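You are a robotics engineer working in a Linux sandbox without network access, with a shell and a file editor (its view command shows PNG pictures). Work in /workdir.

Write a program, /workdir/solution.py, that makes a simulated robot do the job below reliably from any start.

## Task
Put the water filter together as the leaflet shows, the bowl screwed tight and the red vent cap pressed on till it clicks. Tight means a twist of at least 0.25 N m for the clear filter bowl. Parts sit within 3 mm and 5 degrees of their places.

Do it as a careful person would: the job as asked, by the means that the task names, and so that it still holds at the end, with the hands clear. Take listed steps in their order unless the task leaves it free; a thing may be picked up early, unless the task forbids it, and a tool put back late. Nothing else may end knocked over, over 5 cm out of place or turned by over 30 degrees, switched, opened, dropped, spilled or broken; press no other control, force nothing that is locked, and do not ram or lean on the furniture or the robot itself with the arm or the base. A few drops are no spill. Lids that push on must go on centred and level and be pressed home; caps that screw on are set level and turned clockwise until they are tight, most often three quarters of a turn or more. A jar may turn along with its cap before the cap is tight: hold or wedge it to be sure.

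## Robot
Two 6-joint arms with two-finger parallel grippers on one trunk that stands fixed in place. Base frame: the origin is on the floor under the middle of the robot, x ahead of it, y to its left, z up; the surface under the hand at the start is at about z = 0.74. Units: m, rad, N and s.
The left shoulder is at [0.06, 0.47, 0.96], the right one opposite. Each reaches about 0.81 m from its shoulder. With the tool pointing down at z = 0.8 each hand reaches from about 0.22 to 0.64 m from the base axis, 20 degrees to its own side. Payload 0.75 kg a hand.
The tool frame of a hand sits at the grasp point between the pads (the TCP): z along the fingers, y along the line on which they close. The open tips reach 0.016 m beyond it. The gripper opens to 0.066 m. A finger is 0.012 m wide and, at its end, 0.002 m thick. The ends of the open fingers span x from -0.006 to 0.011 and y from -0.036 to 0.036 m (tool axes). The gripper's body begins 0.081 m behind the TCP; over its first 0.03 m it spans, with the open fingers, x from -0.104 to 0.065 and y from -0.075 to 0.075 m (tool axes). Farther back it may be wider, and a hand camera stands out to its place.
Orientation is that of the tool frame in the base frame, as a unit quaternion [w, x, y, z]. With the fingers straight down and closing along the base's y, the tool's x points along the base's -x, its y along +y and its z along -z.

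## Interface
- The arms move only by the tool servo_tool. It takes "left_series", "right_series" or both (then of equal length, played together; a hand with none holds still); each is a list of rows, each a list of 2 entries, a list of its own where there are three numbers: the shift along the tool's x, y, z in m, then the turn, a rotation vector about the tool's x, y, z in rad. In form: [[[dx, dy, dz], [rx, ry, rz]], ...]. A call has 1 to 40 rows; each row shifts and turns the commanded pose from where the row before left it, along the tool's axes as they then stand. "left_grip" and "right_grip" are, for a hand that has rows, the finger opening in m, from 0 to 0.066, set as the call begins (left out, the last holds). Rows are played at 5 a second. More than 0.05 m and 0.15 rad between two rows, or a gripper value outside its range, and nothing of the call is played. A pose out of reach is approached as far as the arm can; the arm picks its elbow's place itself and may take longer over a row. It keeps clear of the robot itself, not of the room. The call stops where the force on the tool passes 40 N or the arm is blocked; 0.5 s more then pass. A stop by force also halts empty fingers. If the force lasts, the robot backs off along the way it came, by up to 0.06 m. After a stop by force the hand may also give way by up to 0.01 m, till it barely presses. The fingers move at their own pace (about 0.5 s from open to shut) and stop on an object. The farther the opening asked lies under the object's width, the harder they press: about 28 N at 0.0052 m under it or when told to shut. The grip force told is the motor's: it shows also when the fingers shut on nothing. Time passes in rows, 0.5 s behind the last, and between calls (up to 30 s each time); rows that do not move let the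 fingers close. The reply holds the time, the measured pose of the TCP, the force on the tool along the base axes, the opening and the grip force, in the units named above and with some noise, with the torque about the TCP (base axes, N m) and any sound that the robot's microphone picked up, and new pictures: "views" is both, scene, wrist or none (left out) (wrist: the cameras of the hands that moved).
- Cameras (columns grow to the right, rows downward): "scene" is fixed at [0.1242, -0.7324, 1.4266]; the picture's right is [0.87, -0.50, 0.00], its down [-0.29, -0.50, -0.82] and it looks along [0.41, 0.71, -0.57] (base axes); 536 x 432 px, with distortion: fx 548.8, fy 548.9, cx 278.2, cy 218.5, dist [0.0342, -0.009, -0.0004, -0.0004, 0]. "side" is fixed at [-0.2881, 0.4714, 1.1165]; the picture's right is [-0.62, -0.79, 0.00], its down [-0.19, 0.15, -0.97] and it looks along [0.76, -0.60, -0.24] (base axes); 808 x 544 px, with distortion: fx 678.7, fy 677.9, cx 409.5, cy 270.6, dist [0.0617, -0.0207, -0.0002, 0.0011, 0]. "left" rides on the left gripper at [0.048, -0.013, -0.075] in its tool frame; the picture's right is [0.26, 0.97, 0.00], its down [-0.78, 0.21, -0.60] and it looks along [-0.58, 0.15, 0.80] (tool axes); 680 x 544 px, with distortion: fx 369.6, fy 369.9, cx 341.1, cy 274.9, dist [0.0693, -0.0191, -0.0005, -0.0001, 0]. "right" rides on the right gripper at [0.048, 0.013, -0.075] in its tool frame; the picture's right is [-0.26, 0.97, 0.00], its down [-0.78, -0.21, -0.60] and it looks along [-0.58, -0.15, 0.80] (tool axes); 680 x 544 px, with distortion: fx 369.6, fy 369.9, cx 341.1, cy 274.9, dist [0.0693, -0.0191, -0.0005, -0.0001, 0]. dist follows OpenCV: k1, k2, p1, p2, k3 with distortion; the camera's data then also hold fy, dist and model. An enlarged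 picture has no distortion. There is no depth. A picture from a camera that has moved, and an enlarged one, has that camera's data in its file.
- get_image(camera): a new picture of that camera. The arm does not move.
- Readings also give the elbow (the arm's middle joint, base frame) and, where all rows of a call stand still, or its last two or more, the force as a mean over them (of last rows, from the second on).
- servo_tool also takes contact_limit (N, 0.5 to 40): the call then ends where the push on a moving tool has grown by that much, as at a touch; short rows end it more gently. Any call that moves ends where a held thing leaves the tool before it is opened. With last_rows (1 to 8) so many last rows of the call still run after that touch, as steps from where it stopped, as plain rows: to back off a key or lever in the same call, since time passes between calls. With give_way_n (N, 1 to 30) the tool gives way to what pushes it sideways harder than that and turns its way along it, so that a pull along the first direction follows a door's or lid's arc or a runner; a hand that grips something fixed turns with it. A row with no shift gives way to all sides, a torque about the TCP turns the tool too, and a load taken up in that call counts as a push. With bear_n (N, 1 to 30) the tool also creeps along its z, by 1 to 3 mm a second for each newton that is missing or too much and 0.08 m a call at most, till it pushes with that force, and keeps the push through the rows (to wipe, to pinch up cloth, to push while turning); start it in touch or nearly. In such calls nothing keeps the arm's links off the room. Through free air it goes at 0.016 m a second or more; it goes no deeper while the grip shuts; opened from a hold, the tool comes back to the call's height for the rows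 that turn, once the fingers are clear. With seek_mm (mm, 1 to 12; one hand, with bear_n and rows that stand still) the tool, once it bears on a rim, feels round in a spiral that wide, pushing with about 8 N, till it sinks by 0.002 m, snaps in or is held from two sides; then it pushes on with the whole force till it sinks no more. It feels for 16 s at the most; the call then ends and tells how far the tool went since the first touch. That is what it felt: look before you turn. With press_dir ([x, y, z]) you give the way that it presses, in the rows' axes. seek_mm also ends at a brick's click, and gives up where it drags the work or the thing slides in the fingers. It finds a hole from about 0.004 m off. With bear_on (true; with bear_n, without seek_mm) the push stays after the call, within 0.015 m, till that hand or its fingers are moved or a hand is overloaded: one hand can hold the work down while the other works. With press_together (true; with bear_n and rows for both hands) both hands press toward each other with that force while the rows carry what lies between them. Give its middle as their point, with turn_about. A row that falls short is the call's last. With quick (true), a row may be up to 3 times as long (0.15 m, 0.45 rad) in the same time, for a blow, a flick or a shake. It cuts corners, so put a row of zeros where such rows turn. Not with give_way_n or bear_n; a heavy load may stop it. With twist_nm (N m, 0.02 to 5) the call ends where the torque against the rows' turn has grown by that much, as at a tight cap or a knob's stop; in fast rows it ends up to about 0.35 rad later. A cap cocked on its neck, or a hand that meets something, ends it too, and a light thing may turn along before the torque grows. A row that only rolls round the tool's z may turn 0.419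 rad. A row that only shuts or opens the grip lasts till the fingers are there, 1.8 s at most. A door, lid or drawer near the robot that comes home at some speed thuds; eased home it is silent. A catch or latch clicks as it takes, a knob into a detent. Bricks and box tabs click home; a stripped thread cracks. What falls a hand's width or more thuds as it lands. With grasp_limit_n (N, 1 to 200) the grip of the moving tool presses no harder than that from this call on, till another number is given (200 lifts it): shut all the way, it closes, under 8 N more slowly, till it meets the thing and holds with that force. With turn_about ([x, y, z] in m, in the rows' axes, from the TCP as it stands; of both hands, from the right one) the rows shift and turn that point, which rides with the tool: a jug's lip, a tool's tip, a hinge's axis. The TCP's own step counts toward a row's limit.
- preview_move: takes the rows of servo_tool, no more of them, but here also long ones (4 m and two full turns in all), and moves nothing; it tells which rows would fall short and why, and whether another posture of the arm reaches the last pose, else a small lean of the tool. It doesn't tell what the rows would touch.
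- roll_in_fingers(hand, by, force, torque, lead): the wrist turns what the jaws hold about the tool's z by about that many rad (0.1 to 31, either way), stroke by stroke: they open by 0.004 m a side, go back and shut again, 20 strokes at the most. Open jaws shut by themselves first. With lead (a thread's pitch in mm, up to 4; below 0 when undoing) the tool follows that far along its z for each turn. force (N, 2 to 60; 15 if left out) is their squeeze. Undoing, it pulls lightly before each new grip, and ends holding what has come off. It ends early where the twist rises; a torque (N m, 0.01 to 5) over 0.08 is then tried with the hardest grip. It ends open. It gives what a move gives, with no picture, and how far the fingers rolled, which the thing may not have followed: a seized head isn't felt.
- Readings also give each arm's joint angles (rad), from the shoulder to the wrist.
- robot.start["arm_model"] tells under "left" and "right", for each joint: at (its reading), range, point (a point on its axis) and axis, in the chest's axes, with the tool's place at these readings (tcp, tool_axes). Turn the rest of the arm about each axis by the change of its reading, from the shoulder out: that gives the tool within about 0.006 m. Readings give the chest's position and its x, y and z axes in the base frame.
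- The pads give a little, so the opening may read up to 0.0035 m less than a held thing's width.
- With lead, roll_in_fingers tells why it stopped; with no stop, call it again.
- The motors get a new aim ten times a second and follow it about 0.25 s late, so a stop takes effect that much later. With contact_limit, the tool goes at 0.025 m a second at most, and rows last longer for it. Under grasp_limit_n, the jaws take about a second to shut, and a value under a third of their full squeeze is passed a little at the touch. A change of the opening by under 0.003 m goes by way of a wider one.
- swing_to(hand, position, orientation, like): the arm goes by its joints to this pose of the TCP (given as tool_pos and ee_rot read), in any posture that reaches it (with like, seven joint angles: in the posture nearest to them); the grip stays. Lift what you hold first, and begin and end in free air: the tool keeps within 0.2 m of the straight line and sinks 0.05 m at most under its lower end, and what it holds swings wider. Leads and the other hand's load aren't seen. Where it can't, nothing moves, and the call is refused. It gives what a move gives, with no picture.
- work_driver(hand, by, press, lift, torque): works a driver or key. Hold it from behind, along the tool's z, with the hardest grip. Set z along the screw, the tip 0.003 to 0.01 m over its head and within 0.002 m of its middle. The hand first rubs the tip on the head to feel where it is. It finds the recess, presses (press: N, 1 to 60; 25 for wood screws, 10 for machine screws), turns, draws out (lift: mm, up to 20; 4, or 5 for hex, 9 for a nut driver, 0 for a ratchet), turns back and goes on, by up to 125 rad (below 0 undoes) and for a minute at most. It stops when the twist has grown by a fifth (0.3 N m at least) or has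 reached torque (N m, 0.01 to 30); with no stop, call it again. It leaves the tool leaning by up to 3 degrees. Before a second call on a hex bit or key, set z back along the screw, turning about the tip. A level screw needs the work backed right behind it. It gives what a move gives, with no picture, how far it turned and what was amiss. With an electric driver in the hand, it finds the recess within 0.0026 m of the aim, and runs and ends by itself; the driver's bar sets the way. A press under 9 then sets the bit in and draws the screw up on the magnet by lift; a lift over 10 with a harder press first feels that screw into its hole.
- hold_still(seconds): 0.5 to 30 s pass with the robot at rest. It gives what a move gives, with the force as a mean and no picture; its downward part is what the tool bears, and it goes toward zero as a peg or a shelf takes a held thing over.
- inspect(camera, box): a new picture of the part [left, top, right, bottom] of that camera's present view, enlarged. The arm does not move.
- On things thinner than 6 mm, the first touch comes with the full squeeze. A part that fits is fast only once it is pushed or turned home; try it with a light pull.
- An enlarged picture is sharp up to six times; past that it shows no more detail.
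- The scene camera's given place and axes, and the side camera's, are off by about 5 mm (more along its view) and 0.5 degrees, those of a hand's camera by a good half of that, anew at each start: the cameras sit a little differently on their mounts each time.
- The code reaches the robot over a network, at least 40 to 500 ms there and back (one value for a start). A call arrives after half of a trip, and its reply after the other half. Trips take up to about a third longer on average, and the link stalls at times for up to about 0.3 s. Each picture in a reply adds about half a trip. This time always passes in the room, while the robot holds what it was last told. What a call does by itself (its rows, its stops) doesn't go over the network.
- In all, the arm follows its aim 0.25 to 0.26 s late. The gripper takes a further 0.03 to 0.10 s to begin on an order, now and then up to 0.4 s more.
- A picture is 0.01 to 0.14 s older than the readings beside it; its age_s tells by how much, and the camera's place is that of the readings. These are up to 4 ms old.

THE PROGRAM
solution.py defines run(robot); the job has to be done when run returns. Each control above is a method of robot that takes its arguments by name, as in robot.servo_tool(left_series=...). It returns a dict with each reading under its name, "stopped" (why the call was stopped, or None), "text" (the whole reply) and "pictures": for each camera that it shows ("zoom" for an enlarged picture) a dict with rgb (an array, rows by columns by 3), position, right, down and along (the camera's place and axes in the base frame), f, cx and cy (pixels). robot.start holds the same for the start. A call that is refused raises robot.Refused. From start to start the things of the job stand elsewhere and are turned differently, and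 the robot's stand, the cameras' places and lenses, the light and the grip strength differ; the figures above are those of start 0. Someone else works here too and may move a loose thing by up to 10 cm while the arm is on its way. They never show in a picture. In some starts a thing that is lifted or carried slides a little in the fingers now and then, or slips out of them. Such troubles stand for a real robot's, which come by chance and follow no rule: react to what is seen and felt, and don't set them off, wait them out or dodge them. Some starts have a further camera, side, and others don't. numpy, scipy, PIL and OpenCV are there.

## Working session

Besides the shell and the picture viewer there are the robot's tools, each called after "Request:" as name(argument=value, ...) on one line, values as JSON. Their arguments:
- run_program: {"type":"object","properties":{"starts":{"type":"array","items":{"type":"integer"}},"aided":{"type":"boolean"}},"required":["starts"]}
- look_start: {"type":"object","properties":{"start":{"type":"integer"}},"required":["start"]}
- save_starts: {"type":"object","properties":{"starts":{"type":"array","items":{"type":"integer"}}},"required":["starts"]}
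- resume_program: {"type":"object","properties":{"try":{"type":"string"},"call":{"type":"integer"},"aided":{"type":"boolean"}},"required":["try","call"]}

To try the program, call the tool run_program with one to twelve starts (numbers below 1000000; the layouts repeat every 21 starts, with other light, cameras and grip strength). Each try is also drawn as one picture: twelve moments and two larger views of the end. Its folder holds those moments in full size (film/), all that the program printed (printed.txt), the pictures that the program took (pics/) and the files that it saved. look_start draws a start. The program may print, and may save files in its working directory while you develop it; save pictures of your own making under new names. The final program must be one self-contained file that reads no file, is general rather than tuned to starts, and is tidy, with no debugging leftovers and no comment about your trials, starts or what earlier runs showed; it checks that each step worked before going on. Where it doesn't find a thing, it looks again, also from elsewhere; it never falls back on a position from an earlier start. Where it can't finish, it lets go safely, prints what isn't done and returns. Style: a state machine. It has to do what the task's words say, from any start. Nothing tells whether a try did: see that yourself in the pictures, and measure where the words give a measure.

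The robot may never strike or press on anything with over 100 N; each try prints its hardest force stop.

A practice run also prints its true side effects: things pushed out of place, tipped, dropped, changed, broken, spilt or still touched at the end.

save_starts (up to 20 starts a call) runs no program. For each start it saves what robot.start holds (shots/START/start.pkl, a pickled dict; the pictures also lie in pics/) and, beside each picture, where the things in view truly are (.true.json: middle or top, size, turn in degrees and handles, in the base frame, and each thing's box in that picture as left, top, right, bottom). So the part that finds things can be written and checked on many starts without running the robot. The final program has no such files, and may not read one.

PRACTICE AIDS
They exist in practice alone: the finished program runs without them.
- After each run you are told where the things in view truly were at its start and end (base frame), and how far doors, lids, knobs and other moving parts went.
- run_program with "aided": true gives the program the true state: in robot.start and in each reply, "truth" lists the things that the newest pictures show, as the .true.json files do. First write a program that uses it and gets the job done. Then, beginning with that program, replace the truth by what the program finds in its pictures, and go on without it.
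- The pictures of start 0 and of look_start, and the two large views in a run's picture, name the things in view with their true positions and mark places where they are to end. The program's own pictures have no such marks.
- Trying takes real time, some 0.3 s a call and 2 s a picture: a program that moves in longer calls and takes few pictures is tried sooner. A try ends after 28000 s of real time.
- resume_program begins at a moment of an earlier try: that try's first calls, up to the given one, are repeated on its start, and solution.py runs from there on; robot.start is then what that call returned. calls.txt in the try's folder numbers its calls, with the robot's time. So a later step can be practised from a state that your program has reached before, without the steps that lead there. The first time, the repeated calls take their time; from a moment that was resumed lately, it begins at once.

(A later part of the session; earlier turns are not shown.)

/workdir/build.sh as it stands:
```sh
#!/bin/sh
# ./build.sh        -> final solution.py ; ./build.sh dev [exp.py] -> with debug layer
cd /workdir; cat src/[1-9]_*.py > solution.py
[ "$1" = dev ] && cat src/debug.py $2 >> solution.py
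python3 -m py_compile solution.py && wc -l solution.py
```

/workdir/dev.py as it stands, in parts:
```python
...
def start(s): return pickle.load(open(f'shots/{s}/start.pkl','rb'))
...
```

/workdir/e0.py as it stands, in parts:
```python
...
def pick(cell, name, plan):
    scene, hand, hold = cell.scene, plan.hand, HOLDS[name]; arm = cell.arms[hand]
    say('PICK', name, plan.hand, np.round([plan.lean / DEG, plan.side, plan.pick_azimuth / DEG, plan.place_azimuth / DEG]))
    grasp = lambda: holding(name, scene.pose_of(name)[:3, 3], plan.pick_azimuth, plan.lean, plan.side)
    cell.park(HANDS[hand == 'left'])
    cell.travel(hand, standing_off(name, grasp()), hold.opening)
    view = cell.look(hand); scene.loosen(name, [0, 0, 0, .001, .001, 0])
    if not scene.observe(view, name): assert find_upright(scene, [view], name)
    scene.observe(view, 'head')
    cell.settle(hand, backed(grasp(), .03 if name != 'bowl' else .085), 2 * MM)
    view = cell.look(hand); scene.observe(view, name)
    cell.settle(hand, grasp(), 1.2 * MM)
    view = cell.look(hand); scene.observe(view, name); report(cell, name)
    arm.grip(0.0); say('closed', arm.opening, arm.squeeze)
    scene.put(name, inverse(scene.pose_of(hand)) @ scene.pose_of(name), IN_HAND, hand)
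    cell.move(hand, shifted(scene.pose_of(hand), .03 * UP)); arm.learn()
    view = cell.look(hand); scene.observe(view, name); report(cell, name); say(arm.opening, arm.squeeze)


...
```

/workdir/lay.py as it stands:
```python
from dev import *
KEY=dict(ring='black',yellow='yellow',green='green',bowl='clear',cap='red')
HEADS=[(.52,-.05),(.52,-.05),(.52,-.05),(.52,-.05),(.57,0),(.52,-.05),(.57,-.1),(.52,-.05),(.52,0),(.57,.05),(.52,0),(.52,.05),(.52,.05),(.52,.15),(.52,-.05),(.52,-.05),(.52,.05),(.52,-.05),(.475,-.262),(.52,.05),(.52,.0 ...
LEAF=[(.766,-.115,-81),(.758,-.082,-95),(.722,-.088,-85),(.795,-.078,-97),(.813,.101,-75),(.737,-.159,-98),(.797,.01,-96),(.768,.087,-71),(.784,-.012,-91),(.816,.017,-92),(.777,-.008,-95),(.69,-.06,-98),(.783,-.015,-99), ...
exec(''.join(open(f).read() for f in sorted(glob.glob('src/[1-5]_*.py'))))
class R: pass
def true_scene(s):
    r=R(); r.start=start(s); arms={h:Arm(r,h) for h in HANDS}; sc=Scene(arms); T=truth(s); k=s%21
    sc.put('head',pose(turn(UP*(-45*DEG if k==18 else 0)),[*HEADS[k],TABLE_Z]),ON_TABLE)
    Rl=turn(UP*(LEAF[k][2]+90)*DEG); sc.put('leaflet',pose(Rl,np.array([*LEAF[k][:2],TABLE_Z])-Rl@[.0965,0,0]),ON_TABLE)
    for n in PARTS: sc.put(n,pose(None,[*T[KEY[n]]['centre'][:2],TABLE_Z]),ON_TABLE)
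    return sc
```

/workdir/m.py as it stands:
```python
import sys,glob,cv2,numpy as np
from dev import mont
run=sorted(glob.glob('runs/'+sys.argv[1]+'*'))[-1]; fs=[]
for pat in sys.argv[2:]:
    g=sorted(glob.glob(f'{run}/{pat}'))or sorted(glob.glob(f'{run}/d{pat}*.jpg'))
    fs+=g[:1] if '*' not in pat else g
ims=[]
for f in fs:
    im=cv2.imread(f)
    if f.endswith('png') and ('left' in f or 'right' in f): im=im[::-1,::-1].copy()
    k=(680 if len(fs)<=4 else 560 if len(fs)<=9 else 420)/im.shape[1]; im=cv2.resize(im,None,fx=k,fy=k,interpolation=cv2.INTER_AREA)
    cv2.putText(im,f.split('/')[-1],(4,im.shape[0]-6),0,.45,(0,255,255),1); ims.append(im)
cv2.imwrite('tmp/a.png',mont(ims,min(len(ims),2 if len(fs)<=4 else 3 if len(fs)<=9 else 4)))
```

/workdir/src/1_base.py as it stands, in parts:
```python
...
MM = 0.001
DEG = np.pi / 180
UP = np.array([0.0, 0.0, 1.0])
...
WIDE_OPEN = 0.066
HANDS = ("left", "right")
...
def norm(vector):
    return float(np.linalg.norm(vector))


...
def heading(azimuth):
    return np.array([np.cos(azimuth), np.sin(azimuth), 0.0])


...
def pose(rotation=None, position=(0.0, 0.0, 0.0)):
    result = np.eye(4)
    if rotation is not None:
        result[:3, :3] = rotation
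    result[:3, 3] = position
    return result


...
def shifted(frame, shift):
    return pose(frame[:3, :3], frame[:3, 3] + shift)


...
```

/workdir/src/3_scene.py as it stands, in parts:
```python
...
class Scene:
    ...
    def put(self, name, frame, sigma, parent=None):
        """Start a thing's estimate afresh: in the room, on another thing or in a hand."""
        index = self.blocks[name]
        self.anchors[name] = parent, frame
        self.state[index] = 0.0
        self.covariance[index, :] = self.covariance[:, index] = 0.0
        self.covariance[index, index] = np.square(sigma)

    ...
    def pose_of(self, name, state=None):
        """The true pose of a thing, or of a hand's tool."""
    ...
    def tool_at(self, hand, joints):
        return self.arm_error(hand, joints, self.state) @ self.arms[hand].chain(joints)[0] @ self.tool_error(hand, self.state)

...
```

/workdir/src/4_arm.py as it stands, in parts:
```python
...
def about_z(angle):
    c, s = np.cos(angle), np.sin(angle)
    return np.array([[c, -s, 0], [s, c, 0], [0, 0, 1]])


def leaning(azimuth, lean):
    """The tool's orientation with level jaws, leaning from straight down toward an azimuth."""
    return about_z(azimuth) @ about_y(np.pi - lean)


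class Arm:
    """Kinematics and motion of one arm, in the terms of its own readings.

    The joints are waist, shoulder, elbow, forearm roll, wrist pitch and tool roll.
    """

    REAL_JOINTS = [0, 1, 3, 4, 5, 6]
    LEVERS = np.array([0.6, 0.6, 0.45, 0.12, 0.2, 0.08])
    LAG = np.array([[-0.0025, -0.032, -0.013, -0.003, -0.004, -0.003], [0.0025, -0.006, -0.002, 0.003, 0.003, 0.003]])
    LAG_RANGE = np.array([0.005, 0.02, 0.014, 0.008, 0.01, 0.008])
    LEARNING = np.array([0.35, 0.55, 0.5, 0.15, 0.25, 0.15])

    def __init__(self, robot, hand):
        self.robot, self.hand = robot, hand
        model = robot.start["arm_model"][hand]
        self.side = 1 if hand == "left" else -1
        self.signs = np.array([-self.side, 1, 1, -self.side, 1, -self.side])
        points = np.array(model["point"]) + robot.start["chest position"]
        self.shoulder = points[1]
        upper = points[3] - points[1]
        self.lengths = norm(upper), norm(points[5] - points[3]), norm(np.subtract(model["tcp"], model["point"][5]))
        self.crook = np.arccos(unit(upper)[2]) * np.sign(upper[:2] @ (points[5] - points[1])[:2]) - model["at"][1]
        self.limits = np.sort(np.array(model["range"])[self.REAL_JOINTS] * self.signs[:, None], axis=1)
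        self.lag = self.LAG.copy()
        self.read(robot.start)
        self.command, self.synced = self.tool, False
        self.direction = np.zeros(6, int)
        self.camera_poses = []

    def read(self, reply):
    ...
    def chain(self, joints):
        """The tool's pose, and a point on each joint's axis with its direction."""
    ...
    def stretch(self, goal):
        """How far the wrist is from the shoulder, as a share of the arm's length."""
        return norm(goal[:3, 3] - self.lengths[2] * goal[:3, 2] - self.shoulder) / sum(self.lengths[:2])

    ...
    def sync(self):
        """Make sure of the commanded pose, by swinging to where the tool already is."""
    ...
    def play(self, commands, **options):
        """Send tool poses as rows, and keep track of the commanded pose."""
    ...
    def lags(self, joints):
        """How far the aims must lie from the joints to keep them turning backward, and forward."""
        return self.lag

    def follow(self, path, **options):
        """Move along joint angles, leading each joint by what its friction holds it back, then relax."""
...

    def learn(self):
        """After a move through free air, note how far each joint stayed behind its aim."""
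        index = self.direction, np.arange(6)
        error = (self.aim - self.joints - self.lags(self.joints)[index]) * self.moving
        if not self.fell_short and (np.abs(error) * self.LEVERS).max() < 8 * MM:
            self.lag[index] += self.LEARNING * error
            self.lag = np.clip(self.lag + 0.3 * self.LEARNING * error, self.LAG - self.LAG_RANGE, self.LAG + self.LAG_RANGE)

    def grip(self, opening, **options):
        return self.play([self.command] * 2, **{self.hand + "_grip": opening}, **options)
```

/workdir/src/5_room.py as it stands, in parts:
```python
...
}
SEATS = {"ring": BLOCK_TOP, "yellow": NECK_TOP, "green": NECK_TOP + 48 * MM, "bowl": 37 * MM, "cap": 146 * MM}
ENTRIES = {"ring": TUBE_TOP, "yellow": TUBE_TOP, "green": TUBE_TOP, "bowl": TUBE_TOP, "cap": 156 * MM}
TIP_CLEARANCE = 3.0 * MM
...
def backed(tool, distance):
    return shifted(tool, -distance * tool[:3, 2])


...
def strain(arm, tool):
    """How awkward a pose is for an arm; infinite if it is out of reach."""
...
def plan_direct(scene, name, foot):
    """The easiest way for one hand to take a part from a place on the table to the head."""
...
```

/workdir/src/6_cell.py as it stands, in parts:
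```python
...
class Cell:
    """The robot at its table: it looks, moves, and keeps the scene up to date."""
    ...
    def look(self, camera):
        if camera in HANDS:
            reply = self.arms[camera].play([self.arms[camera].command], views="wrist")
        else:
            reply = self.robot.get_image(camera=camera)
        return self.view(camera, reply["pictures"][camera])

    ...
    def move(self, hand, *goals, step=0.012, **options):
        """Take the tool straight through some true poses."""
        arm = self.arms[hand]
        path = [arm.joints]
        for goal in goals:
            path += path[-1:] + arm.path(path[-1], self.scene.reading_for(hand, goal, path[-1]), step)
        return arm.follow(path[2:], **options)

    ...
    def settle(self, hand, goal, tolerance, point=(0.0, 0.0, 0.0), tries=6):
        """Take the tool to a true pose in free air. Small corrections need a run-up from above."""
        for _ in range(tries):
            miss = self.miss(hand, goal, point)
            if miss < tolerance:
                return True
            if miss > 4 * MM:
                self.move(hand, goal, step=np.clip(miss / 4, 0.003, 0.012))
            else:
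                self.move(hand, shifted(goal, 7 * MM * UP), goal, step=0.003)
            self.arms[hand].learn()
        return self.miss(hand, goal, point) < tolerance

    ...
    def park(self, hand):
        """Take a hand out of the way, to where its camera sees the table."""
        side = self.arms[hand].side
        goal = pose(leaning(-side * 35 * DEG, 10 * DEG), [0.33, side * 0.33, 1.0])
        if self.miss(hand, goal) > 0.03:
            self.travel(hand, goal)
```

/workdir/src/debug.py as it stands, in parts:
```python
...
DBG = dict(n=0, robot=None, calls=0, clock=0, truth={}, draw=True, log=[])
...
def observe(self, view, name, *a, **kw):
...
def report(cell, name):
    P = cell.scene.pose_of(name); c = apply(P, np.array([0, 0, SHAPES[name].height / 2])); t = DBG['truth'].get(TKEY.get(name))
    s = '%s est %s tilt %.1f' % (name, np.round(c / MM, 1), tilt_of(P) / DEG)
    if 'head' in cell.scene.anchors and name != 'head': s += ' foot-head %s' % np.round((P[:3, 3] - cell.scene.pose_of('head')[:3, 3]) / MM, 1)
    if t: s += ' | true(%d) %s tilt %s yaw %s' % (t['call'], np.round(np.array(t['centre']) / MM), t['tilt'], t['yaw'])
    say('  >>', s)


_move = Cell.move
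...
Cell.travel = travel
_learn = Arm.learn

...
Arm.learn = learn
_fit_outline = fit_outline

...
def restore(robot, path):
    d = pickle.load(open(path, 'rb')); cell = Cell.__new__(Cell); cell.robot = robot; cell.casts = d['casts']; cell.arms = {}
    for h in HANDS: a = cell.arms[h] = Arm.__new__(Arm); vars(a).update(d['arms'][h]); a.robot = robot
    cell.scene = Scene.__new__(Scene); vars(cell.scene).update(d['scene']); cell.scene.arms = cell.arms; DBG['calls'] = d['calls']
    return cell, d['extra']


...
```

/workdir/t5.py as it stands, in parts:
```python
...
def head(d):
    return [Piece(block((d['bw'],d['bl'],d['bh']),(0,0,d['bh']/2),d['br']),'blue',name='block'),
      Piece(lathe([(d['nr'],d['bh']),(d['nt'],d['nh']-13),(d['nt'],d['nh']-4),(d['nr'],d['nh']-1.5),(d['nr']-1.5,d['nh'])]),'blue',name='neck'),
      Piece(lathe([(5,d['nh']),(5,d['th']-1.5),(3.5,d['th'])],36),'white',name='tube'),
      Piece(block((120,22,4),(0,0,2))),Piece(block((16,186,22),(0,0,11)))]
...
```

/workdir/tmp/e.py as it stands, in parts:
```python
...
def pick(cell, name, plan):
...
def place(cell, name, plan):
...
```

```bash
cd /workdir && grep -v "obs " runs/015_start1/printed.txt | grep -E "stroke|!!|>>" | cut -c1-200 | awk '/stroke|!!/{print; getline; print}'; python3 m.py 015 293 295 298 301 'pics/30[2-5]*png'; ls runs/015_start1/pics | tail
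```

```text
[218 554.0] stroke -76 went [ -0.    0.1 -76. ] err [-0.6 -0.7  2.7] F [ -8.6 -10.4   1.5] M [ 0.14 -0.44  0.16] q [ 0.87  0.83  1.17 -0.62  0.77  1.14] op 0.0572
[219 555.1]   >> bowl est [516.6 -50.9 837.4] tilt 0.8 foot-head [ 0.7 -0.3 38.2] | true(219) [520. -50. 842.] tilt 0 yaw -77.0
[225 573.8] stroke -76 went [ -0.    0.1 -76.5] err [-0.1 -0.7  2.4] F [0.1 3.1 3.9] M [-0.37 -0.02 -0.2 ] q [ 0.88  0.84  1.17 -0.61  0.78  1.14] op 0.058
[226 574.9]   >> bowl est [518.5 -50.8 837.3] tilt 3.3 foot-head [-1.3 -0.7 38.1] | true(226) [520. -50. 841.] tilt 0 yaw -156.0
[232 593.4] stroke -76 went [  0.1   0.1 -76.4] err [-0.  -0.7  2. ] F [0.  3.  4.8] M [-0.46  0.23 -0.2 ] q [ 0.87  0.84  1.16 -0.62  0.78  1.15] op 0.0572
[233 594.5]   >> bowl est [520.4 -53.8 836.6] tilt 1.5 foot-head [ 2.6 -1.6 37.4] | true(233) [520. -50. 840.] tilt 0 yaw 128.0
[239 612.4] stroke -76 went [ -0.2  -0.  -76.5] err [-0.4 -0.5  2.3] F [-0.7  0.6  3.1] M [-0.41  0.   -0.19] q [ 0.87  0.84  1.16 -0.61  0.78  1.14] op 0.058
[240 613.5]   >> bowl est [515.4 -51.7 836.3] tilt 0.3 foot-head [-0.8 -0.5 37.1] | true(240) [520. -50. 840.] tilt 0 yaw 50.0
[246 630.9] stroke -76 went [ -0.1   0.2 -76.5] err [-0.3 -0.5  2.1] F [-1.7 -0.2  2.2] M [0.19 0.06 0.08] q [ 0.87  0.84  1.16 -0.62  0.78  1.14] op 0.0572
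[247 632.0]   >> bowl est [515.7 -51.5 835.9] tilt 0.2 foot-head [-0.6 -0.2 36.7] | true(247) [520. -50. 839.] tilt 0 yaw -27.0
[253 649.0] stroke -76 went [ -0.    0.  -76.5] err [-0.1 -0.8  2.2] F [1.8 4.3 4.4] M [-0.39  0.23 -0.22] q [ 0.87  0.84  1.16 -0.62  0.78  1.15] op 0.058
[254 650.1]   >> bowl est [515.6 -52.  840.5] tilt 0.3 foot-head [-0.6 -0.7 41.3] | true(254) [520. -50. 838.] tilt 0 yaw -104.0
[260 665.8]    !! servo_tool stopped in row 14 (right hand): the torque grew by the amount asked; the commanded pose is now the measured one ['stopped in row 14 (right hand): the torque grew by the am
[260 665.8] stroke -76 went [ -0.1   0.1 -43.8] err [ 0.5 -0.3  2.1] F [ 3.6  5.6 -0.1] M [-0.65 -0.05 -0.56] q [ 0.77  0.73  1.35 -0.18  0.44  0.24] op 0.058
[268 681.7]    !! servo_tool stopped in row 2 (right hand): the torque grew by the amount asked; the commanded pose is now the measured one ['stopped in row 2 (right hand): the torque grew by the amou
[268 681.7] stroke -76 went [-0.2  0.  -1.5] err [-1.3 -0.4  3.1] F [-9.2 -5.1  0.7] M [ 0.01 -0.61 -0.61] q [ 0.61  0.81  1.19  0.6   0.74 -1.15] op 0.0583
[276 697.0]    !! servo_tool stopped in row 3 (right hand): the torque grew by the amount asked; the commanded pose is now the measured one ['stopped in row 3 (right hand): the torque grew by the amou
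[276 697.0] stroke -76 went [-0.5 -0.1 -1.9] err [-2.1  0.6  3.4] F [-10.2  -5.9  -0.4] M [-0.07 -0.51 -0.6 ] q [ 0.62  0.82  1.19  0.61  0.73 -1.16] op 0.0583
[284 712.0]    !! servo_tool stopped in row 2 (right hand): the torque grew by the amount asked; the commanded pose is now the measured one ['stopped in row 2 (right hand): the torque grew by the amou
[284 712.0] stroke -76 went [-0.2 -0.2 -1.1] err [-1.5 -0.5  3.2] F [-12.  -6.  -1.] M [-0.18 -0.74 -0.61] q [ 0.61  0.81  1.19  0.61  0.74 -1.17] op 0.0583
[292 727.0]    !! servo_tool stopped in row 2 (right hand): the torque grew by the amount asked; the commanded pose is now the measured one ['stopped in row 2 (right hand): the torque grew by the amou
[292 727.0] stroke -76 went [-0.2 -0.2 -1.1] err [-1.5  0.   3.1] F [-9.  -4.2 -0.1] M [-0.02 -0.56 -0.44] q [ 0.61  0.81  1.19  0.62  0.74 -1.17] op 0.058
[300 742.8]    !! servo_tool stopped in row 2 (right hand): the torque grew by the amount asked; the commanded pose is now the measured one ['stopped in row 2 (right hand): the torque grew by the amou
[300 742.8] stroke -76 went [ 0.  -0.7 -1.1] err [-3.6  1.9  3. ] F [-7.6 -2.6  0.5] M [ 0.01 -0.46 -0.31] q [ 0.62  0.82  1.19  0.62  0.73 -1.17] op 0.058
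353_right.json
353_right.png
354_scene.json
354_scene.png
355_right.json
355_right.png
356_left.json
356_left.png
357_side.json
357_side.png
```

View /workdir/tmp/a.png

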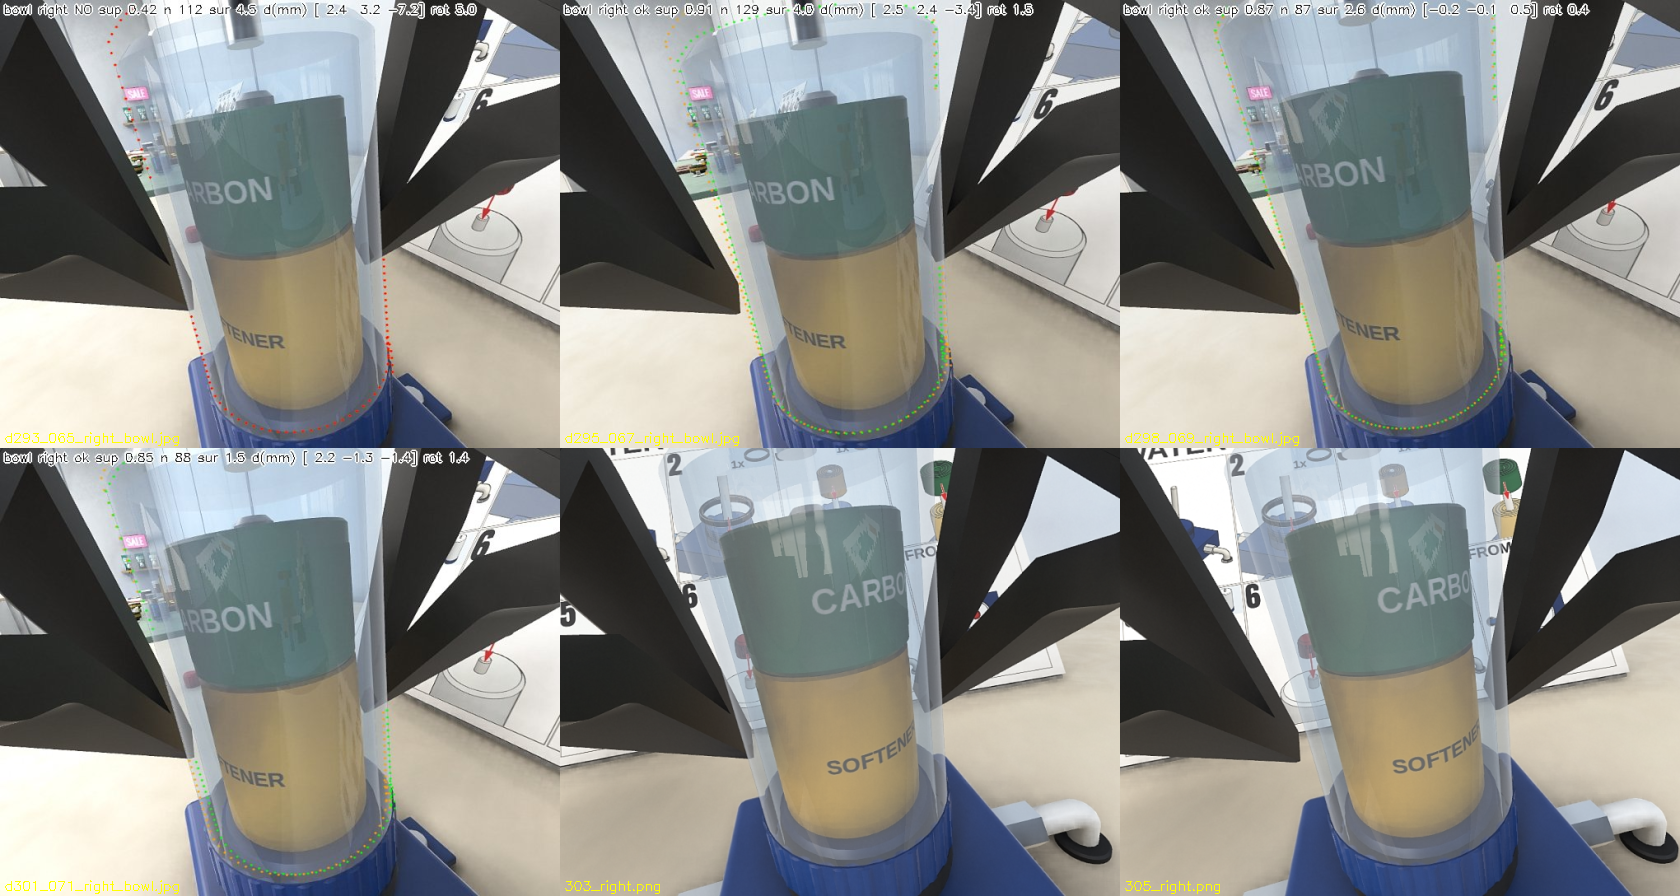

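```bash
cd /workdir
cat > e5.py <<'E'


def experiment(robot):
    cell = Cell(robot); DBG['draw'] = False
    rng = np.random.default_rng(1); data = []
    cell.park('left'); cell.park('right')
    for hand in HANDS:
        arm = cell.arms[hand]; cell.park(HANDS[hand == 'left'])
        for k in range(14):
            while True:
                p = np.array([rng.uniform(.32, .56), arm.side * rng.uniform(-.08, .35), rng.uniform(.93, .97)])
                r = p - arm.shoulder; goal = pose(leaning(np.arctan2(r[1], r[0]) + rng.uniform(-.5, .5), rng.uniform(20, 45) * DEG), p)
                if strain(arm, goal) < 3 and arm.stretch(goal) < .96: break
            if not arm.synced: arm.sync()
            _move(cell, hand, goal, step=.03); base = arm.joints.copy()
            for j in range(4):
                sign = rng.choice([-1, 1], 6) if j % 2 == 0 else -sign
                q0 = arm.joints.copy(); q1 = base + sign * np.array([.015, .025, .025, .03, .03, .03])
                aims = [q0 + (q1 - q0) * s + arm.lag[(sign > 0).astype(int), np.arange(6)] for s in np.linspace(0, 1, 7)[1:]]
                arm.play([arm.chain(a)[0] for a in aims + aims[-1:] * 2])
                data.append((hand, q0, arm.joints.copy(), aims[-1], sign, arm.synced))
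    pickle.dump(data, open('fric.pkl', 'wb'))
E
./build.sh dev e5.py
```

```text
1461 solution.py
```

Request:
run_program(starts=[1,4,8], aided=true)

```text
start 1: the program ran to its end; ended at 381 s after 145 calls; force stops 0; side effects: none; picture: runs/016_start1/film.png
truly, at the start (base frame, m): black seal ring middle [0.425, -0.067, 0.744], turned 76.0 degrees; yellow softener cartridge middle [0.362, -0.223, 0.764], turned 169.0 degrees; green carbon cartridge middle [0.48, 0.314, 0.756], turned 60.0 degrees; clear filter bowl middle [0.584, -0.244, 0.799], turned -175.0 degrees; red vent cap middle [0.516, 0.242, 0.748], turned 163.0 degrees
truly, at the end (base frame, m): black seal ring middle [0.425, -0.067, 0.744], turned 76.0 degrees; yellow softener cartridge middle [0.362, -0.223, 0.764], turned 169.0 degrees; green carbon cartridge middle [0.48, 0.314, 0.756], turned 60.0 degrees; clear filter bowl middle [0.584, -0.244, 0.799], turned -175.0 degrees; red vent cap middle [0.516, 0.242, 0.748], turned 163.0 degrees; leaflet middle [0.76, -0.049, 0.873], turned -94.0 degrees
[  0   0.0]      obs right right ok sup 0.62 n 119 sur 3.0 d(mm) [-2.   0.7  1.9] rot 0.4
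[  0   0.0]      obs left left ok sup 0.61 n 118 sur 1.6 d(mm) [-0.4 -0.6  1.1] rot 0.3
[  2   4.9]    mv left to [ 330.  330. 1000.] err [1.7 0.9 4.3] deg [-0.6 -0.8 -0.3] aim-q [ -6 -22   2   3  -2 -13] F [1 0 0] M [-0.09 -0.07  0.03] op 65.9/0
[  2   4.9]    travel left q [-0.45 -0.28  2.06 -0.03  1.17  0.17] op 65.9 cpu 0.1
[  4   9.4]    mv right to [ 330. -330. 1000.] err [-0.7 -1.1  5.4] deg [ 0.3 -0.7  0. ] aim-q [  0 -16   0   3  -9  -1] F [-5 -2 -2] M [ 0.17 -0.14  0.  ] op 65.9/0
[  4   9.4]    travel right q [ 0.45 -0.29  2.07  0.03  1.18 -0.16] op 65.9 cpu 0.1
[ 75 198.2]    mv left to [ 330.  330. 1000.] err [-1.   0.5  0.9] deg [-0.2 -0.3 -0.3] aim-q [ -3 -17 -17   5   6 -10] F [-5  2 -2] M [-0.14 -0.17  0.01] op 65.9/0
[ 75 198.2]    travel left q [-0.46 -0.28  2.07 -0.03  1.17  0.16] op 65.9 cpu 0.0

start 4: the program ran to its end; ended at 330 s after 145 calls; force stops 0; side effects: none; picture: runs/016_start4/film.png
truly, at the start (base frame, m): black seal ring middle [0.496, -0.176, 0.744], turned 107.0 degrees; yellow softener cartridge middle [0.396, 0.061, 0.764], turned 160.0 degrees; green carbon cartridge middle [0.373, 0.256, 0.756], turned 98.0 degrees; clear filter bowl middle [0.48, -0.282, 0.799], turned -53.0 degrees; red vent cap middle [0.451, 0.329, 0.748], turned 8.0 degrees
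truly, at the end (base frame, m): black seal ring middle [0.496, -0.176, 0.744], turned 107.0 degrees; yellow softener cartridge middle [0.396, 0.061, 0.764], turned 160.0 degrees; green carbon cartridge middle [0.373, 0.256, 0.756], turned 98.0 degrees; clear filter bowl middle [0.48, -0.282, 0.799], turned -53.0 degrees; red vent cap middle [0.451, 0.329, 0.748], turned 8.0 degrees
[  0   0.0]      obs right right ok sup 0.62 n 137 sur 3.2 d(mm) [ 2.7  1.5 -7.9] rot 0.1
[  0   0.0]      obs left left ok sup 0.63 n 130 sur 1.5 d(mm) [-0.4 -0.6 -4.1] rot 0.0
[  2   4.1]    mv left to [ 330.  330. 1000.] err [-0.6 -0.5  5.1] deg [-0.5 -1.  -0.1] aim-q [  5 -14  -3  -3   0   4] F [ 1 -1  3] M [ 0.05  0.14 -0.01] op 65.9/0
[  2   4.1]    travel left q [-0.46 -0.28  2.08 -0.03  1.15  0.16] op 65.9 cpu 0.0
[  4   7.7]    mv right to [ 330. -330. 1000.] err [-0.3 -0.3  5.8] deg [ 0.5 -0.9 -0.2] aim-q [ -1 -15   0   2  -5  -4] F [-2 -1 -2] M [ 0.2  -0.24 -0.04] op 65.9/0
[  4   7.7]    travel right q [ 0.46 -0.26  2.07  0.03  1.15 -0.16] op 65.9 cpu 0.1
[ 75 171.2]    mv left to [ 330.  330. 1000.] err [-0.9  0.2  4.5] deg [-0.3 -0.6 -0.2] aim-q [  3 -18 -12   3   0  -6] F [-6  2 -4] M [-0.04 -0.32 -0.03] op 65.9/0
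[ 75 171.2]    travel left q [-0.46 -0.28  2.08 -0.03  1.16  0.16] op 65.9 cpu 0.0

start 8: the program ran to its end; ended at 349 s after 145 calls; force stops 0; side effects: none; picture: runs/016_start8/film.png
truly, at the start (base frame, m): black seal ring middle [0.425, 0.198, 0.744], turned 140.0 degrees; yellow softener cartridge middle [0.447, -0.06, 0.764], turned -61.0 degrees; green carbon cartridge middle [0.362, -0.015, 0.756], turned 44.0 degrees; clear filter bowl middle [0.341, -0.217, 0.799], turned -121.0 degrees; red vent cap middle [0.555, 0.153, 0.748], turned 141.0 degrees
truly, at the end (base frame, m): black seal ring middle [0.425, 0.198, 0.744], turned 140.0 degrees; yellow softener cartridge middle [0.447, -0.06, 0.764], turned -61.0 degrees; green carbon cartridge middle [0.362, -0.015, 0.756], turned 44.0 degrees; clear filter bowl middle [0.341, -0.217, 0.799], turned -121.0 degrees; red vent cap middle [0.555, 0.153, 0.748], turned 141.0 degrees
[  0   0.0]      obs right right ok sup 0.60 n 117 sur 0.9 d(mm) [-0.3  0.2  0.4] rot 0.2
[  0   0.0]      obs left left ok sup 0.62 n 119 sur 2.1 d(mm) [-2.6 -2.5  1.3] rot 0.1
[  2   4.1]    mv left to [ 330.  330. 1000.] err [-1.4 -1.6  4.7] deg [-0.4 -0.8 -0. ] aim-q [ 10 -17  -1  -3  -4  10] F [-1  1 -1] M [-0.07 -0.35  0.03] op 65.9/0
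[  2   4.1]    travel left q [-0.46 -0.29  2.07 -0.03  1.17  0.16] op 65.9 cpu 0.0
[  4   7.7]    mv right to [ 330. -330. 1000.] err [-2.1  1.   3.7] deg [ 0.3 -0.8  0.1] aim-q [-10 -15  -7   6   0 -10] F [4 3 3] M [-0.24  0.23  0.  ] op 65.9/0
[  4   7.7]    travel right q [ 0.47 -0.29  2.08  0.03  1.17 -0.15] op 65.9 cpu 0.0
[ 75 181.1]    mv left to [ 330.  330. 1000.] err [-2.2 -0.3  2.4] deg [-0.2 -0.7  0.1] aim-q [  9 -16 -21  -1   8   6] F [-2  0 -1] M [ 0.07  0.02 -0.04] op 65.9/0
[ 75 181.1]    travel left q [-0.46 -0.29  2.08 -0.02  1.17  0.16] op 65.9 cpu 0.0
```

```bash
cd /workdir && cat > t13.py <<'E'
from lay import *
r=R(); r.start=start(1); A=Arm(r,'right')
def feats(q):
    T,P,_=A.chain(q); d=heading(q[0])
    sh=((P[2]-P[0])@d, (P[3]-P[0])@d, (T[:3,3]-P[0])@d); el=((P[3]-P[2])@d,(T[:3,3]-P[2])@d); wr=((T[:3,3]-P[3])@d)
    return sh,el,wr
for s in (1,4,8):
    D=pickle.load(open(f'runs/016_start{s}/fric.pkl','rb'))
    for hand in HANDS:
        d=[x for x in D if x[0]==hand and x[5]]
        out=[]
        for j in range(6):
            for sg in (-1,1):
                e=np.array([(x[3]-x[2])[j] for x in d if x[4][j]==sg and (x[2]-x[1])[j]*sg>.006])*1e3
                out.append('%5.1f±%.1f'%(e.mean(),e.std()))
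        print(s,hand,len(d),' '.join(out))
import itertools
for j in (1,2,4):
  for sg in (-1,1):
    for s in (1,4,8):
      for hand in HANDS:
        D=pickle.load(open(f'runs/016_start{s}/fric.pkl','rb'))
        d=[x for x in D if x[0]==hand and x[5] and x[4][j]==sg and (x[2]-x[1])[j]*sg>.006]
        y=np.array([(x[3]-x[2])[j] for x in d])*1e3; F=[feats(x[2]) for x in d]
        X=np.array([[1,{1:f[0][1]-.4,2:f[1][1]-.45,4:f[2]-.11}[j]] for f in F]); c=np.linalg.lstsq(X,y,rcond=None)[0]
        print(j,sg,s,hand,c.round(1),'res %.1f'%(y-X@c).std(),'range',X[:,1].min().round(2),X[:,1].max().round(2))
E
OMP_NUM_THREADS=1 python3 t13.py
```

```text
1 left 56  -3.4±1.7   2.0±1.7 -27.6±6.7  -4.9±2.1 -17.3±4.0  -2.6±3.0  -1.3±5.0   5.1±3.9  -2.5±4.0   3.5±3.4  -4.3±5.6   0.6±5.4
1 right 56  -3.8±1.9   1.8±2.1 -23.7±7.1  -3.4±3.1 -14.5±2.6  -2.5±2.5   1.3±6.4   6.2±7.0  -4.6±3.0   0.1±3.3  -4.6±7.0  -4.1±7.4
4 left 56  -3.5±1.8   2.6±1.4 -28.8±6.5  -4.4±1.7 -13.8±1.9  -1.0±2.6  -0.3±4.9   5.0±5.9  -7.1±4.4   1.5±2.4  -3.8±5.4   0.3±5.4
4 right 56  -2.1±1.7   2.6±1.7 -25.9±6.3  -3.4±2.2 -16.0±2.7  -0.4±2.1  -2.3±6.6   3.5±6.0  -5.7±3.0   1.4±4.2  -0.1±7.5   0.8±8.1
8 left 56  -3.0±2.6   1.6±2.3 -26.9±6.5  -4.7±2.3 -15.6±4.0  -2.0±2.9  -0.1±5.0   5.8±5.8  -5.1±3.1   2.8±4.0  -3.3±6.0  -0.4±5.2
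8 right 56  -3.8±2.8   2.9±2.2 -24.6±6.2  -3.8±2.4 -16.5±3.5  -3.0±2.8  -2.5±5.3   2.5±6.9  -3.8±4.8   2.9±3.3  -3.3±7.7   4.4±6.1
1 -1 1 left [-28.7 -77.7] res 2.2 range -0.17 0.09
1 -1 1 right [-29.3 -91.9] res 2.8 range -0.16 0.08
1 -1 4 left [-29.8 -78.8] res 1.1 range -0.17 0.09
1 -1 4 right [-30.  -82.5] res 2.5 range -0.15 0.09
1 -1 8 left [-28.3 -71. ] res 3.2 range -0.18 0.09
1 -1 8 right [-29.  -74.9] res 3.1 range -0.16 0.08
1 1 1 left [ -4.7 -19.1] res 1.7 range -0.16 0.1
1 1 1 right [ -5.  -33.4] res 2.0 range -0.16 0.08
1 1 4 left [ -4.3 -16.3] res 1.3 range -0.16 0.1
1 1 4 right [ -4.2 -22. ] res 1.5 range -0.15 0.09
1 1 8 left [ -4.6 -11.1] res 2.2 range -0.16 0.09
1 1 8 right [ -4.4 -14.3] res 2.1 range -0.15 0.08
2 -1 1 left [-17.6  -3.6] res 4.0 range -0.12 -0.04
2 -1 1 right [-17.7 -46.6] res 2.3 range -0.11 -0.02
2 -1 4 left [-13.8   0.4] res 1.9 range -0.12 -0.03
2 -1 4 right [-16.    0.4] res 2.7 range -0.11 -0.02
2 -1 8 left [-15.5   0.6] res 4.0 range -0.12 -0.04
2 -1 8 right [-20.8 -61.6] res 3.2 range -0.11 -0.02
2 1 1 left [ 0.9 41.1] res 2.9 range -0.13 -0.07
2 1 1 right [ -4.4 -24.3] res 2.5 range -0.12 -0.05
2 1 4 left [ -3.5 -30. ] res 2.6 range -0.13 -0.06
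2 1 4 right [-0.4 -0.5] res 2.1 range -0.12 -0.04
2 1 8 left [-2.   0.9] res 2.9 range -0.13 -0.06
2 1 8 right [-2.3  9.2] res 2.8 range -0.12 -0.04
4 -1 1 left [  -3.9 -117.8] res 3.6 range -0.05 0.01
4 -1 1 right [-4.6 33.1] res 2.9 range -0.03 0.03
4 -1 4 left [  -8.3 -141.3] res 4.0 range -0.05 0.02
4 -1 4 right [ -5.6 -32.8] res 3.0 range -0.03 0.03
4 -1 8 left [-4.7 59.1] res 3.0 range -0.05 0.02
4 -1 8 right [  -3.6 -103.9] res 4.4 range -0.03 0.03
4 1 1 left [3.6 7. ] res 3.4 range -0.05 0.01
4 1 1 right [ 0.3 22.4] res 3.3 range -0.04 0.02
4 1 4 left [ 1.4 -3.8] res 2.4 range -0.05 0.02
4 1 4 right [  1.3 -19. ] res 4.2 range -0.04 0.02
4 1 8 left [  2.  -36.2] res 3.9 range -0.05 0.01
4 1 8 right [ 2.9 -2.9] res 3.3 range -0.04 0.02
```

```bash
cd /workdir && python3 - <<'E'
import re
s=open('src/4_arm.py').read()
s=s.replace('''    LAG = np.array([[-0.0025, -0.032, -0.013, -0.003, -0.004, -0.003], [0.0025, -0.006, -0.002, 0.003, 0.003, 0.003]])
    LAG_RANGE = np.array([0.005, 0.02, 0.014, 0.008, 0.01, 0.008])
    LEARNING = np.array([0.35, 0.55, 0.5, 0.15, 0.25, 0.15])
''','''    LAG = np.array([[-0.003, 0.0027, -0.016, -0.002, -0.005, -0.003], [0.0025, 0.0035, -0.002, 0.004, 0.002, 0.002]])
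    SHOULDER_LAG_PER_REACH = np.array([-0.08, -0.02])
''')
s=s.replace("        self.lag = self.LAG.copy()\n","")
s=s.replace('''        return self.lag

''','''        lags = self.LAG.copy()
        lags[:, 1] += self.SHOULDER_LAG_PER_REACH * norm((self.chain(joints)[1][3] - self.shoulder)[:2])
        return lags

''')
s=s[:s.index("    def learn(self)")]+s[s.index("    def grip(self"):]
open('src/4_arm.py','w').write(s)
s=open('src/6_cell.py').read()
s=s.replace("            self.arms[hand].learn()\n","").replace("        arm.learn()\n","")
open('src/6_cell.py','w').write(s)
s=open('src/debug.py').read()
s=s[:s.index("_learn = Arm.learn")]+s[s.index("_fit_outline = "):]
open('src/debug.py','w').write(s)
s=open('e0.py').read().replace("; arm.learn()","")
open('e0.py','w').write(s)
E
cat > e5.py <<'E'


def experiment(robot):
    cell = Cell(robot); DBG['draw'] = False
    rng = np.random.default_rng(1); data = []
    cell.park('left'); cell.park('right')
    for hand, p, lean in (('left', (.45, -.1), 35), ('right', (.45, -.05), 30), ('left', (.45, .2), 25), ('right', (.45, .12), 40)):
        arm = cell.arms[hand]; cell.park(HANDS[hand == 'left'])
        p = np.array([*p, .91]); r = p - arm.shoulder; goal = pose(leaning(np.arctan2(r[1], r[0]), lean * DEG), p)
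        _move(cell, hand, goal, step=.03)
        for k in range(12):
            _move(cell, hand, shifted(goal, 7 * MM * UP), goal, step=0.003)
            q0 = arm.joints.copy(); d = np.array([0, .016, 0, 0, 0, 0])
            arm.follow([q0 + d * s for s in np.linspace(0, 1, 4 if k % 2 else 8)[1:]])
            data.append((hand, goal, q0, arm.joints.copy(), d, arm.synced, cell.scene.tool_at(hand, q0)))
    pickle.dump(data, open('fric.pkl', 'wb'))
E
./build.sh dev e5.py
cat > t14.py <<'E'
from lay import *
import sys
r=R(); r.start=start(1); A={h:Arm(r,h) for h in HANDS}
for f in sorted(glob.glob('runs/%s*/fric.pkl'%sys.argv[1])):
    D=pickle.load(open(f,'rb'))
    for g in range(0,len(D),12):
        E=[];H=[];Q=[]
        for hand,goal,q0,q1,d,sy,T0 in D[g:g+12]:
            a=A[hand]; B=about_z(q0[0]).T; qq=q0.copy(); qq[1]=q1[1]
            H.append(B@(T0[:3,3]-goal[:3,3])/MM); E.append(B@(a.chain(q1)[0]-a.chain(qq)[0])[:3,3]/MM); Q.append((q1-q0-d)*1e3)
        H,E,Q=map(np.array,(H,E,Q))
        print(hand,sy,q0.round(2),'hover',H.mean(0).round(1),H.std(0).round(1),'| descent dev',E.mean(0).round(2),E.std(0).round(2),'dq',Q.mean(0).round(1),Q.std(0).round(1))
E
```

```text
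1436 solution.py
```

Request:
run_program(starts=[1,14], aided=true)

```text
start 1: the program ran to its end; ended at 328 s after 107 calls; force stops 0; side effects: none; picture: runs/017_start1/film.png
truly, at the start (base frame, m): black seal ring middle [0.425, -0.067, 0.744], turned 76.0 degrees; yellow softener cartridge middle [0.362, -0.223, 0.764], turned 169.0 degrees; green carbon cartridge middle [0.48, 0.314, 0.756], turned 60.0 degrees; clear filter bowl middle [0.584, -0.244, 0.799], turned -175.0 degrees; red vent cap middle [0.516, 0.242, 0.748], turned 163.0 degrees
truly, at the end (base frame, m): black seal ring middle [0.425, -0.067, 0.744], turned 76.0 degrees; yellow softener cartridge middle [0.362, -0.223, 0.764], turned 169.0 degrees; green carbon cartridge middle [0.48, 0.314, 0.756], turned 60.0 degrees; clear filter bowl middle [0.584, -0.244, 0.799], turned -175.0 degrees; red vent cap middle [0.516, 0.242, 0.748], turned 163.0 degrees; leaflet middle [0.76, -0.049, 0.873], turned -94.0 degrees
[  0   0.0]      obs right right ok sup 0.62 n 119 sur 3.0 d(mm) [-2.   0.7  1.9] rot 0.4
[  0   0.0]      obs left left ok sup 0.61 n 118 sur 1.6 d(mm) [-0.4 -0.6  1.1] rot 0.3
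[  2   4.8]    mv left to [ 330.  330. 1000.] err [ 1.2  1.5 -0.2] deg [-0.1 -0.1 -0.2] aim-q [ -6 -19  -2   2  -3 -11] F [-4  2 -4] M [-0.15 -0.22 -0.01] op 65.9/0
[  2   4.8]    travel left q [-0.45 -0.27  2.07 -0.03  1.17  0.17] op 65.9 cpu 0.1
[  4   9.3]    mv right to [ 330. -330. 1000.] err [ 0.1 -0.6  1.5] deg [ 0.1  0.1 -0.2] aim-q [  0 -17   2   2 -11  -3] F [-2 -2 -3] M [ 0.17 -0.17 -0.01] op 65.9/0
[  4   9.3]    travel right q [ 0.45 -0.28  2.07  0.04  1.18 -0.16] op 65.9 cpu 0.1
[ 30  94.9]    mv left to [ 330.  330. 1000.] err [ 2.5 -0.6  2.6] deg [-0.  -0.4  0.2] aim-q [  3 -21   8  -6   1   7] F [ 8 -3  4] M [ 0.11  0.22 -0.01] op 65.9/0
[ 30  94.9]    travel left q [-0.46 -0.27  2.06 -0.02  1.18  0.15] op 65.9 cpu 0.0
[ 56 173.9]    mv right to [ 330. -330. 1000.] err [0.1 0.5 1. ] deg [ 0.3 -0.3  0.2] aim-q [ -3 -15  -3   1   5   1] F [1 1 0] M [ 0.04 -0.11 -0.02] op 65.9/0
[ 56 173.9]    travel right q [ 0.45 -0.28  2.07  0.04  1.17 -0.16] op 65.9 cpu 0.0
[ 82 249.8]    mv left to [ 330.  330. 1000.] err [-0.5 -0.5  0.8] deg [-0.  -0.3  0.2] aim-q [  7 -14  -4  -6   5  11] F [ 1 -1 -1] M [ 0.06 -0.18 -0.01] op 65.9/0
[ 82 249.8]    travel left q [-0.46 -0.27  2.07 -0.02  1.17  0.15] op 65.9 cpu 0.0

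start 14: the program ran to its end; ended at 296 s after 107 calls; force stops 0; side effects: none; picture: runs/017_start14/film.png
truly, at the start (base frame, m): black seal ring middle [0.358, -0.038, 0.744], turned 62.0 degrees; yellow softener cartridge middle [0.469, 0.088, 0.764], turned 117.0 degrees; green carbon cartridge middle [0.681, 0.184, 0.756], turned 126.0 degrees; clear filter bowl middle [0.402, -0.265, 0.799], turned 39.0 degrees; red vent cap middle [0.47, 0.287, 0.748], turned -17.0 degrees
truly, at the end (base frame, m): black seal ring middle [0.358, -0.038, 0.744], turned 62.0 degrees; yellow softener cartridge middle [0.469, 0.088, 0.764], turned 117.0 degrees; green carbon cartridge middle [0.681, 0.184, 0.756], turned 126.0 degrees; clear filter bowl middle [0.402, -0.265, 0.799], turned 39.0 degrees; red vent cap middle [0.47, 0.287, 0.748], turned -17.0 degrees; leaflet middle [0.671, -0.114, 0.873], turned -97.0 degrees
[  0   0.0]      obs right right ok sup 0.61 n 123 sur 1.5 d(mm) [-0.2 -0.7 -2.1] rot 0.3
[  0   0.0]      obs left left ok sup 0.61 n 118 sur 1.2 d(mm) [ 1.4 -0.3  2.6] rot 0.1
[  2   3.9]    mv left to [ 330.  330. 1000.] err [1. 0. 2.] deg [-0.1 -0.   0. ] aim-q [  0 -20   6  -1 -11   1] F [ 3 -2  1] M [ 0.13  0.17 -0.02] op 66.0/0
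[  2   3.9]    travel left q [-0.46 -0.27  2.05 -0.03  1.18  0.16] op 66.0 cpu 0.1
[  4   7.8]    mv right to [ 330. -330. 1000.] err [1.3 0.8 1.2] deg [ 0.3 -0.3 -0.2] aim-q [ -2 -18   1   2  -1  -6] F [-1  1 -1] M [ 0.08 -0.14  0.  ] op 66.0/0
[  4   7.8]    travel right q [ 0.46 -0.27  2.07  0.03  1.16 -0.16] op 66.0 cpu 0.1
[ 30  84.0]    mv left to [ 330.  330. 1000.] err [1.2 1.  0.2] deg [-0.  -0.  -0.2] aim-q [ -3 -20   0   0   2  -7] F [-1 -1 -2] M [ 0.03 -0.22  0.01] op 66.0/0
[ 30  84.0]    travel left q [-0.46 -0.26  2.06 -0.03  1.18  0.17] op 66.0 cpu 0.0
[ 56 155.7]    mv right to [ 330. -330. 1000.] err [-0.9 -0.3 -0.3] deg [ 0.1 -0.1  0. ] aim-q [ -3 -15  -7   3   4  -2] F [-1  0 -4] M [ 0.11 -0.29  0.  ] op 66.0/0
[ 56 155.7]    travel right q [ 0.46 -0.27  2.08  0.03  1.16 -0.16] op 66.0 cpu 0.0
[ 82 223.6]    mv left to [ 330.  330. 1000.] err [-0.4  0.5  1.5] deg [ 0.1 -0.1 -0.2] aim-q [  2 -15   0  -3  -3   0] F [ 0 -1  1] M [ 0.15  0.12 -0.01] op 66.0/0
[ 82 223.6]    travel left q [-0.46 -0.27  2.06 -0.03  1.18  0.16] op 66.0 cpu 0.0
```

```bash
cd /workdir && OMP_NUM_THREADS=1 python3 t14.py 017
```

```text
left True [-0.97  0.94  0.7  -0.    0.91  0.  ] hover [-0.2  0.4 -2.7] [0.6 0.6 2.5] | descent dev [-0.18  0.42 -1.17] [0.83 0.32 2.31] dq [ 0.1 -0.   3.7  2.1 -3.1  0.2] [0.4 4.5 6.3 2.5 3.7 2.2]
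right True [ 0.82  0.48  1.48  0.01  0.66 -0.  ] hover [-0.3 -0.3  0.2] [0.8 0.7 0.6] | descent dev [ 0.02  0.05 -0.19] [0.52 0.42 0.57] dq [-0.  -2.   1.   0.6 -1.7 -1.1] [0.6 1.6 1.5 4.2 1.9 4.7]
left True [-0.6   0.23  1.84  0.01  0.64 -0.01] hover [0.1 0.3 1.2] [0.4 0.6 0.5] | descent dev [-0.02  0.63  0.1 ] [0.5  0.36 0.35] dq [-0.4 -0.1 -0.5  7.1  1.  -5.6] [0.5 1.6 1.  3.2 2.6 4.5]
right True [0.99 0.94 0.71 0.01 0.79 0.  ] hover [-0.3  0.  -0.8] [0.6 0.5 2.6] | descent dev [-0.32 -0.2  -0.8 ] [0.7  0.31 2.5 ] dq [-0.3 -2.2  2.  -0.2 -0.3 -0.9] [0.4 4.1 7.2 2.1 4.8 2. ]
left True [-0.97  0.93  0.68  0.    0.92 -0.  ] hover [-0.4 -0.  -2.3] [0.6 1.  2.2] | descent dev [-0.06  0.23  0.79] [0.53 0.32 1.9 ] dq [ 0.1  0.1 -2.9  1.1  3.5 -0.1] [0.6 1.4 5.7 2.6 4.5 2.3]
right True [ 0.82  0.5   1.46  0.01  0.66 -0.01] hover [-0.5  0.1 -0.2] [0.5 0.7 0.4] | descent dev [-0.16  0.22 -0.08] [0.57 0.26 0.7 ] dq [ 0.2 -1.1 -0.   0.7  0.9 -0.6] [0.5 1.4 2.  2.9 2.3 4.2]
left True [-0.61  0.24  1.84  0.    0.64 -0.01] hover [-0.1  0.2  0.3] [0.8 0.7 0.7] | descent dev [-0.37 -0.14 -0.1 ] [0.31 0.32 0.24] dq [-0.4 -1.  -0.3  0.3  2.5 -1. ] [0.7 1.1 1.1 4.1 2.8 4.7]
right True [0.99 0.97 0.66 0.   0.82 0.  ] hover [-0.5 -0.3 -0.6] [0.5 0.6 2.4] | descent dev [-0.22  0.03 -0.77] [0.62 0.24 1.81] dq [ 0.1  0.8  2.1 -0.3 -1.1  0.4] [0.5 4.6 5.3 2.6 4.9 2.8]
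```

```bash
cd /workdir && sed -i 's/"bowl": 37 \* MM, "cap": 146 \* MM/"bowl": 38.7 * MM, "cap": 147.1 * MM/; s/"cap": 156 \* MM/"cap": 157.2 * MM/' src/5_room.py && cat > e6.py <<'E'


def experiment(robot):
    cell, extra = restore(robot, '/workdir/runs/015_start1/keep_tight.pkl')
    scene = cell.scene; arm = cell.arms['right']
    arm.grip(WIDE_OPEN)
    scene.put('bowl', pose(None, SEATS['bowl'] * UP), [.002, .002, 1e-4, .0002, .0002, .002], 'head')
    arm.sync()
    cell.move('right', backed(scene.pose_of('right'), .06))
    view = cell.look('right'); scene.observe(view, 'head'); scene.observe(view, 'bowl'); report(cell, 'bowl')
    cell.move('right', backed(scene.pose_of('right'), .04))
    view = cell.look('right'); scene.observe(view, 'head'); scene.observe(view, 'bowl'); report(cell, 'bowl')
    name = 'cap'
    plan = plan_direct(scene, name, scene.pose_of(name)[:3, 3])
    pick(cell, name, plan); place(cell, name, plan)
E
cat e0.py e6.py > tmp/e.py; ./build.sh dev tmp/e.py
```

```text
1514 solution.py
```

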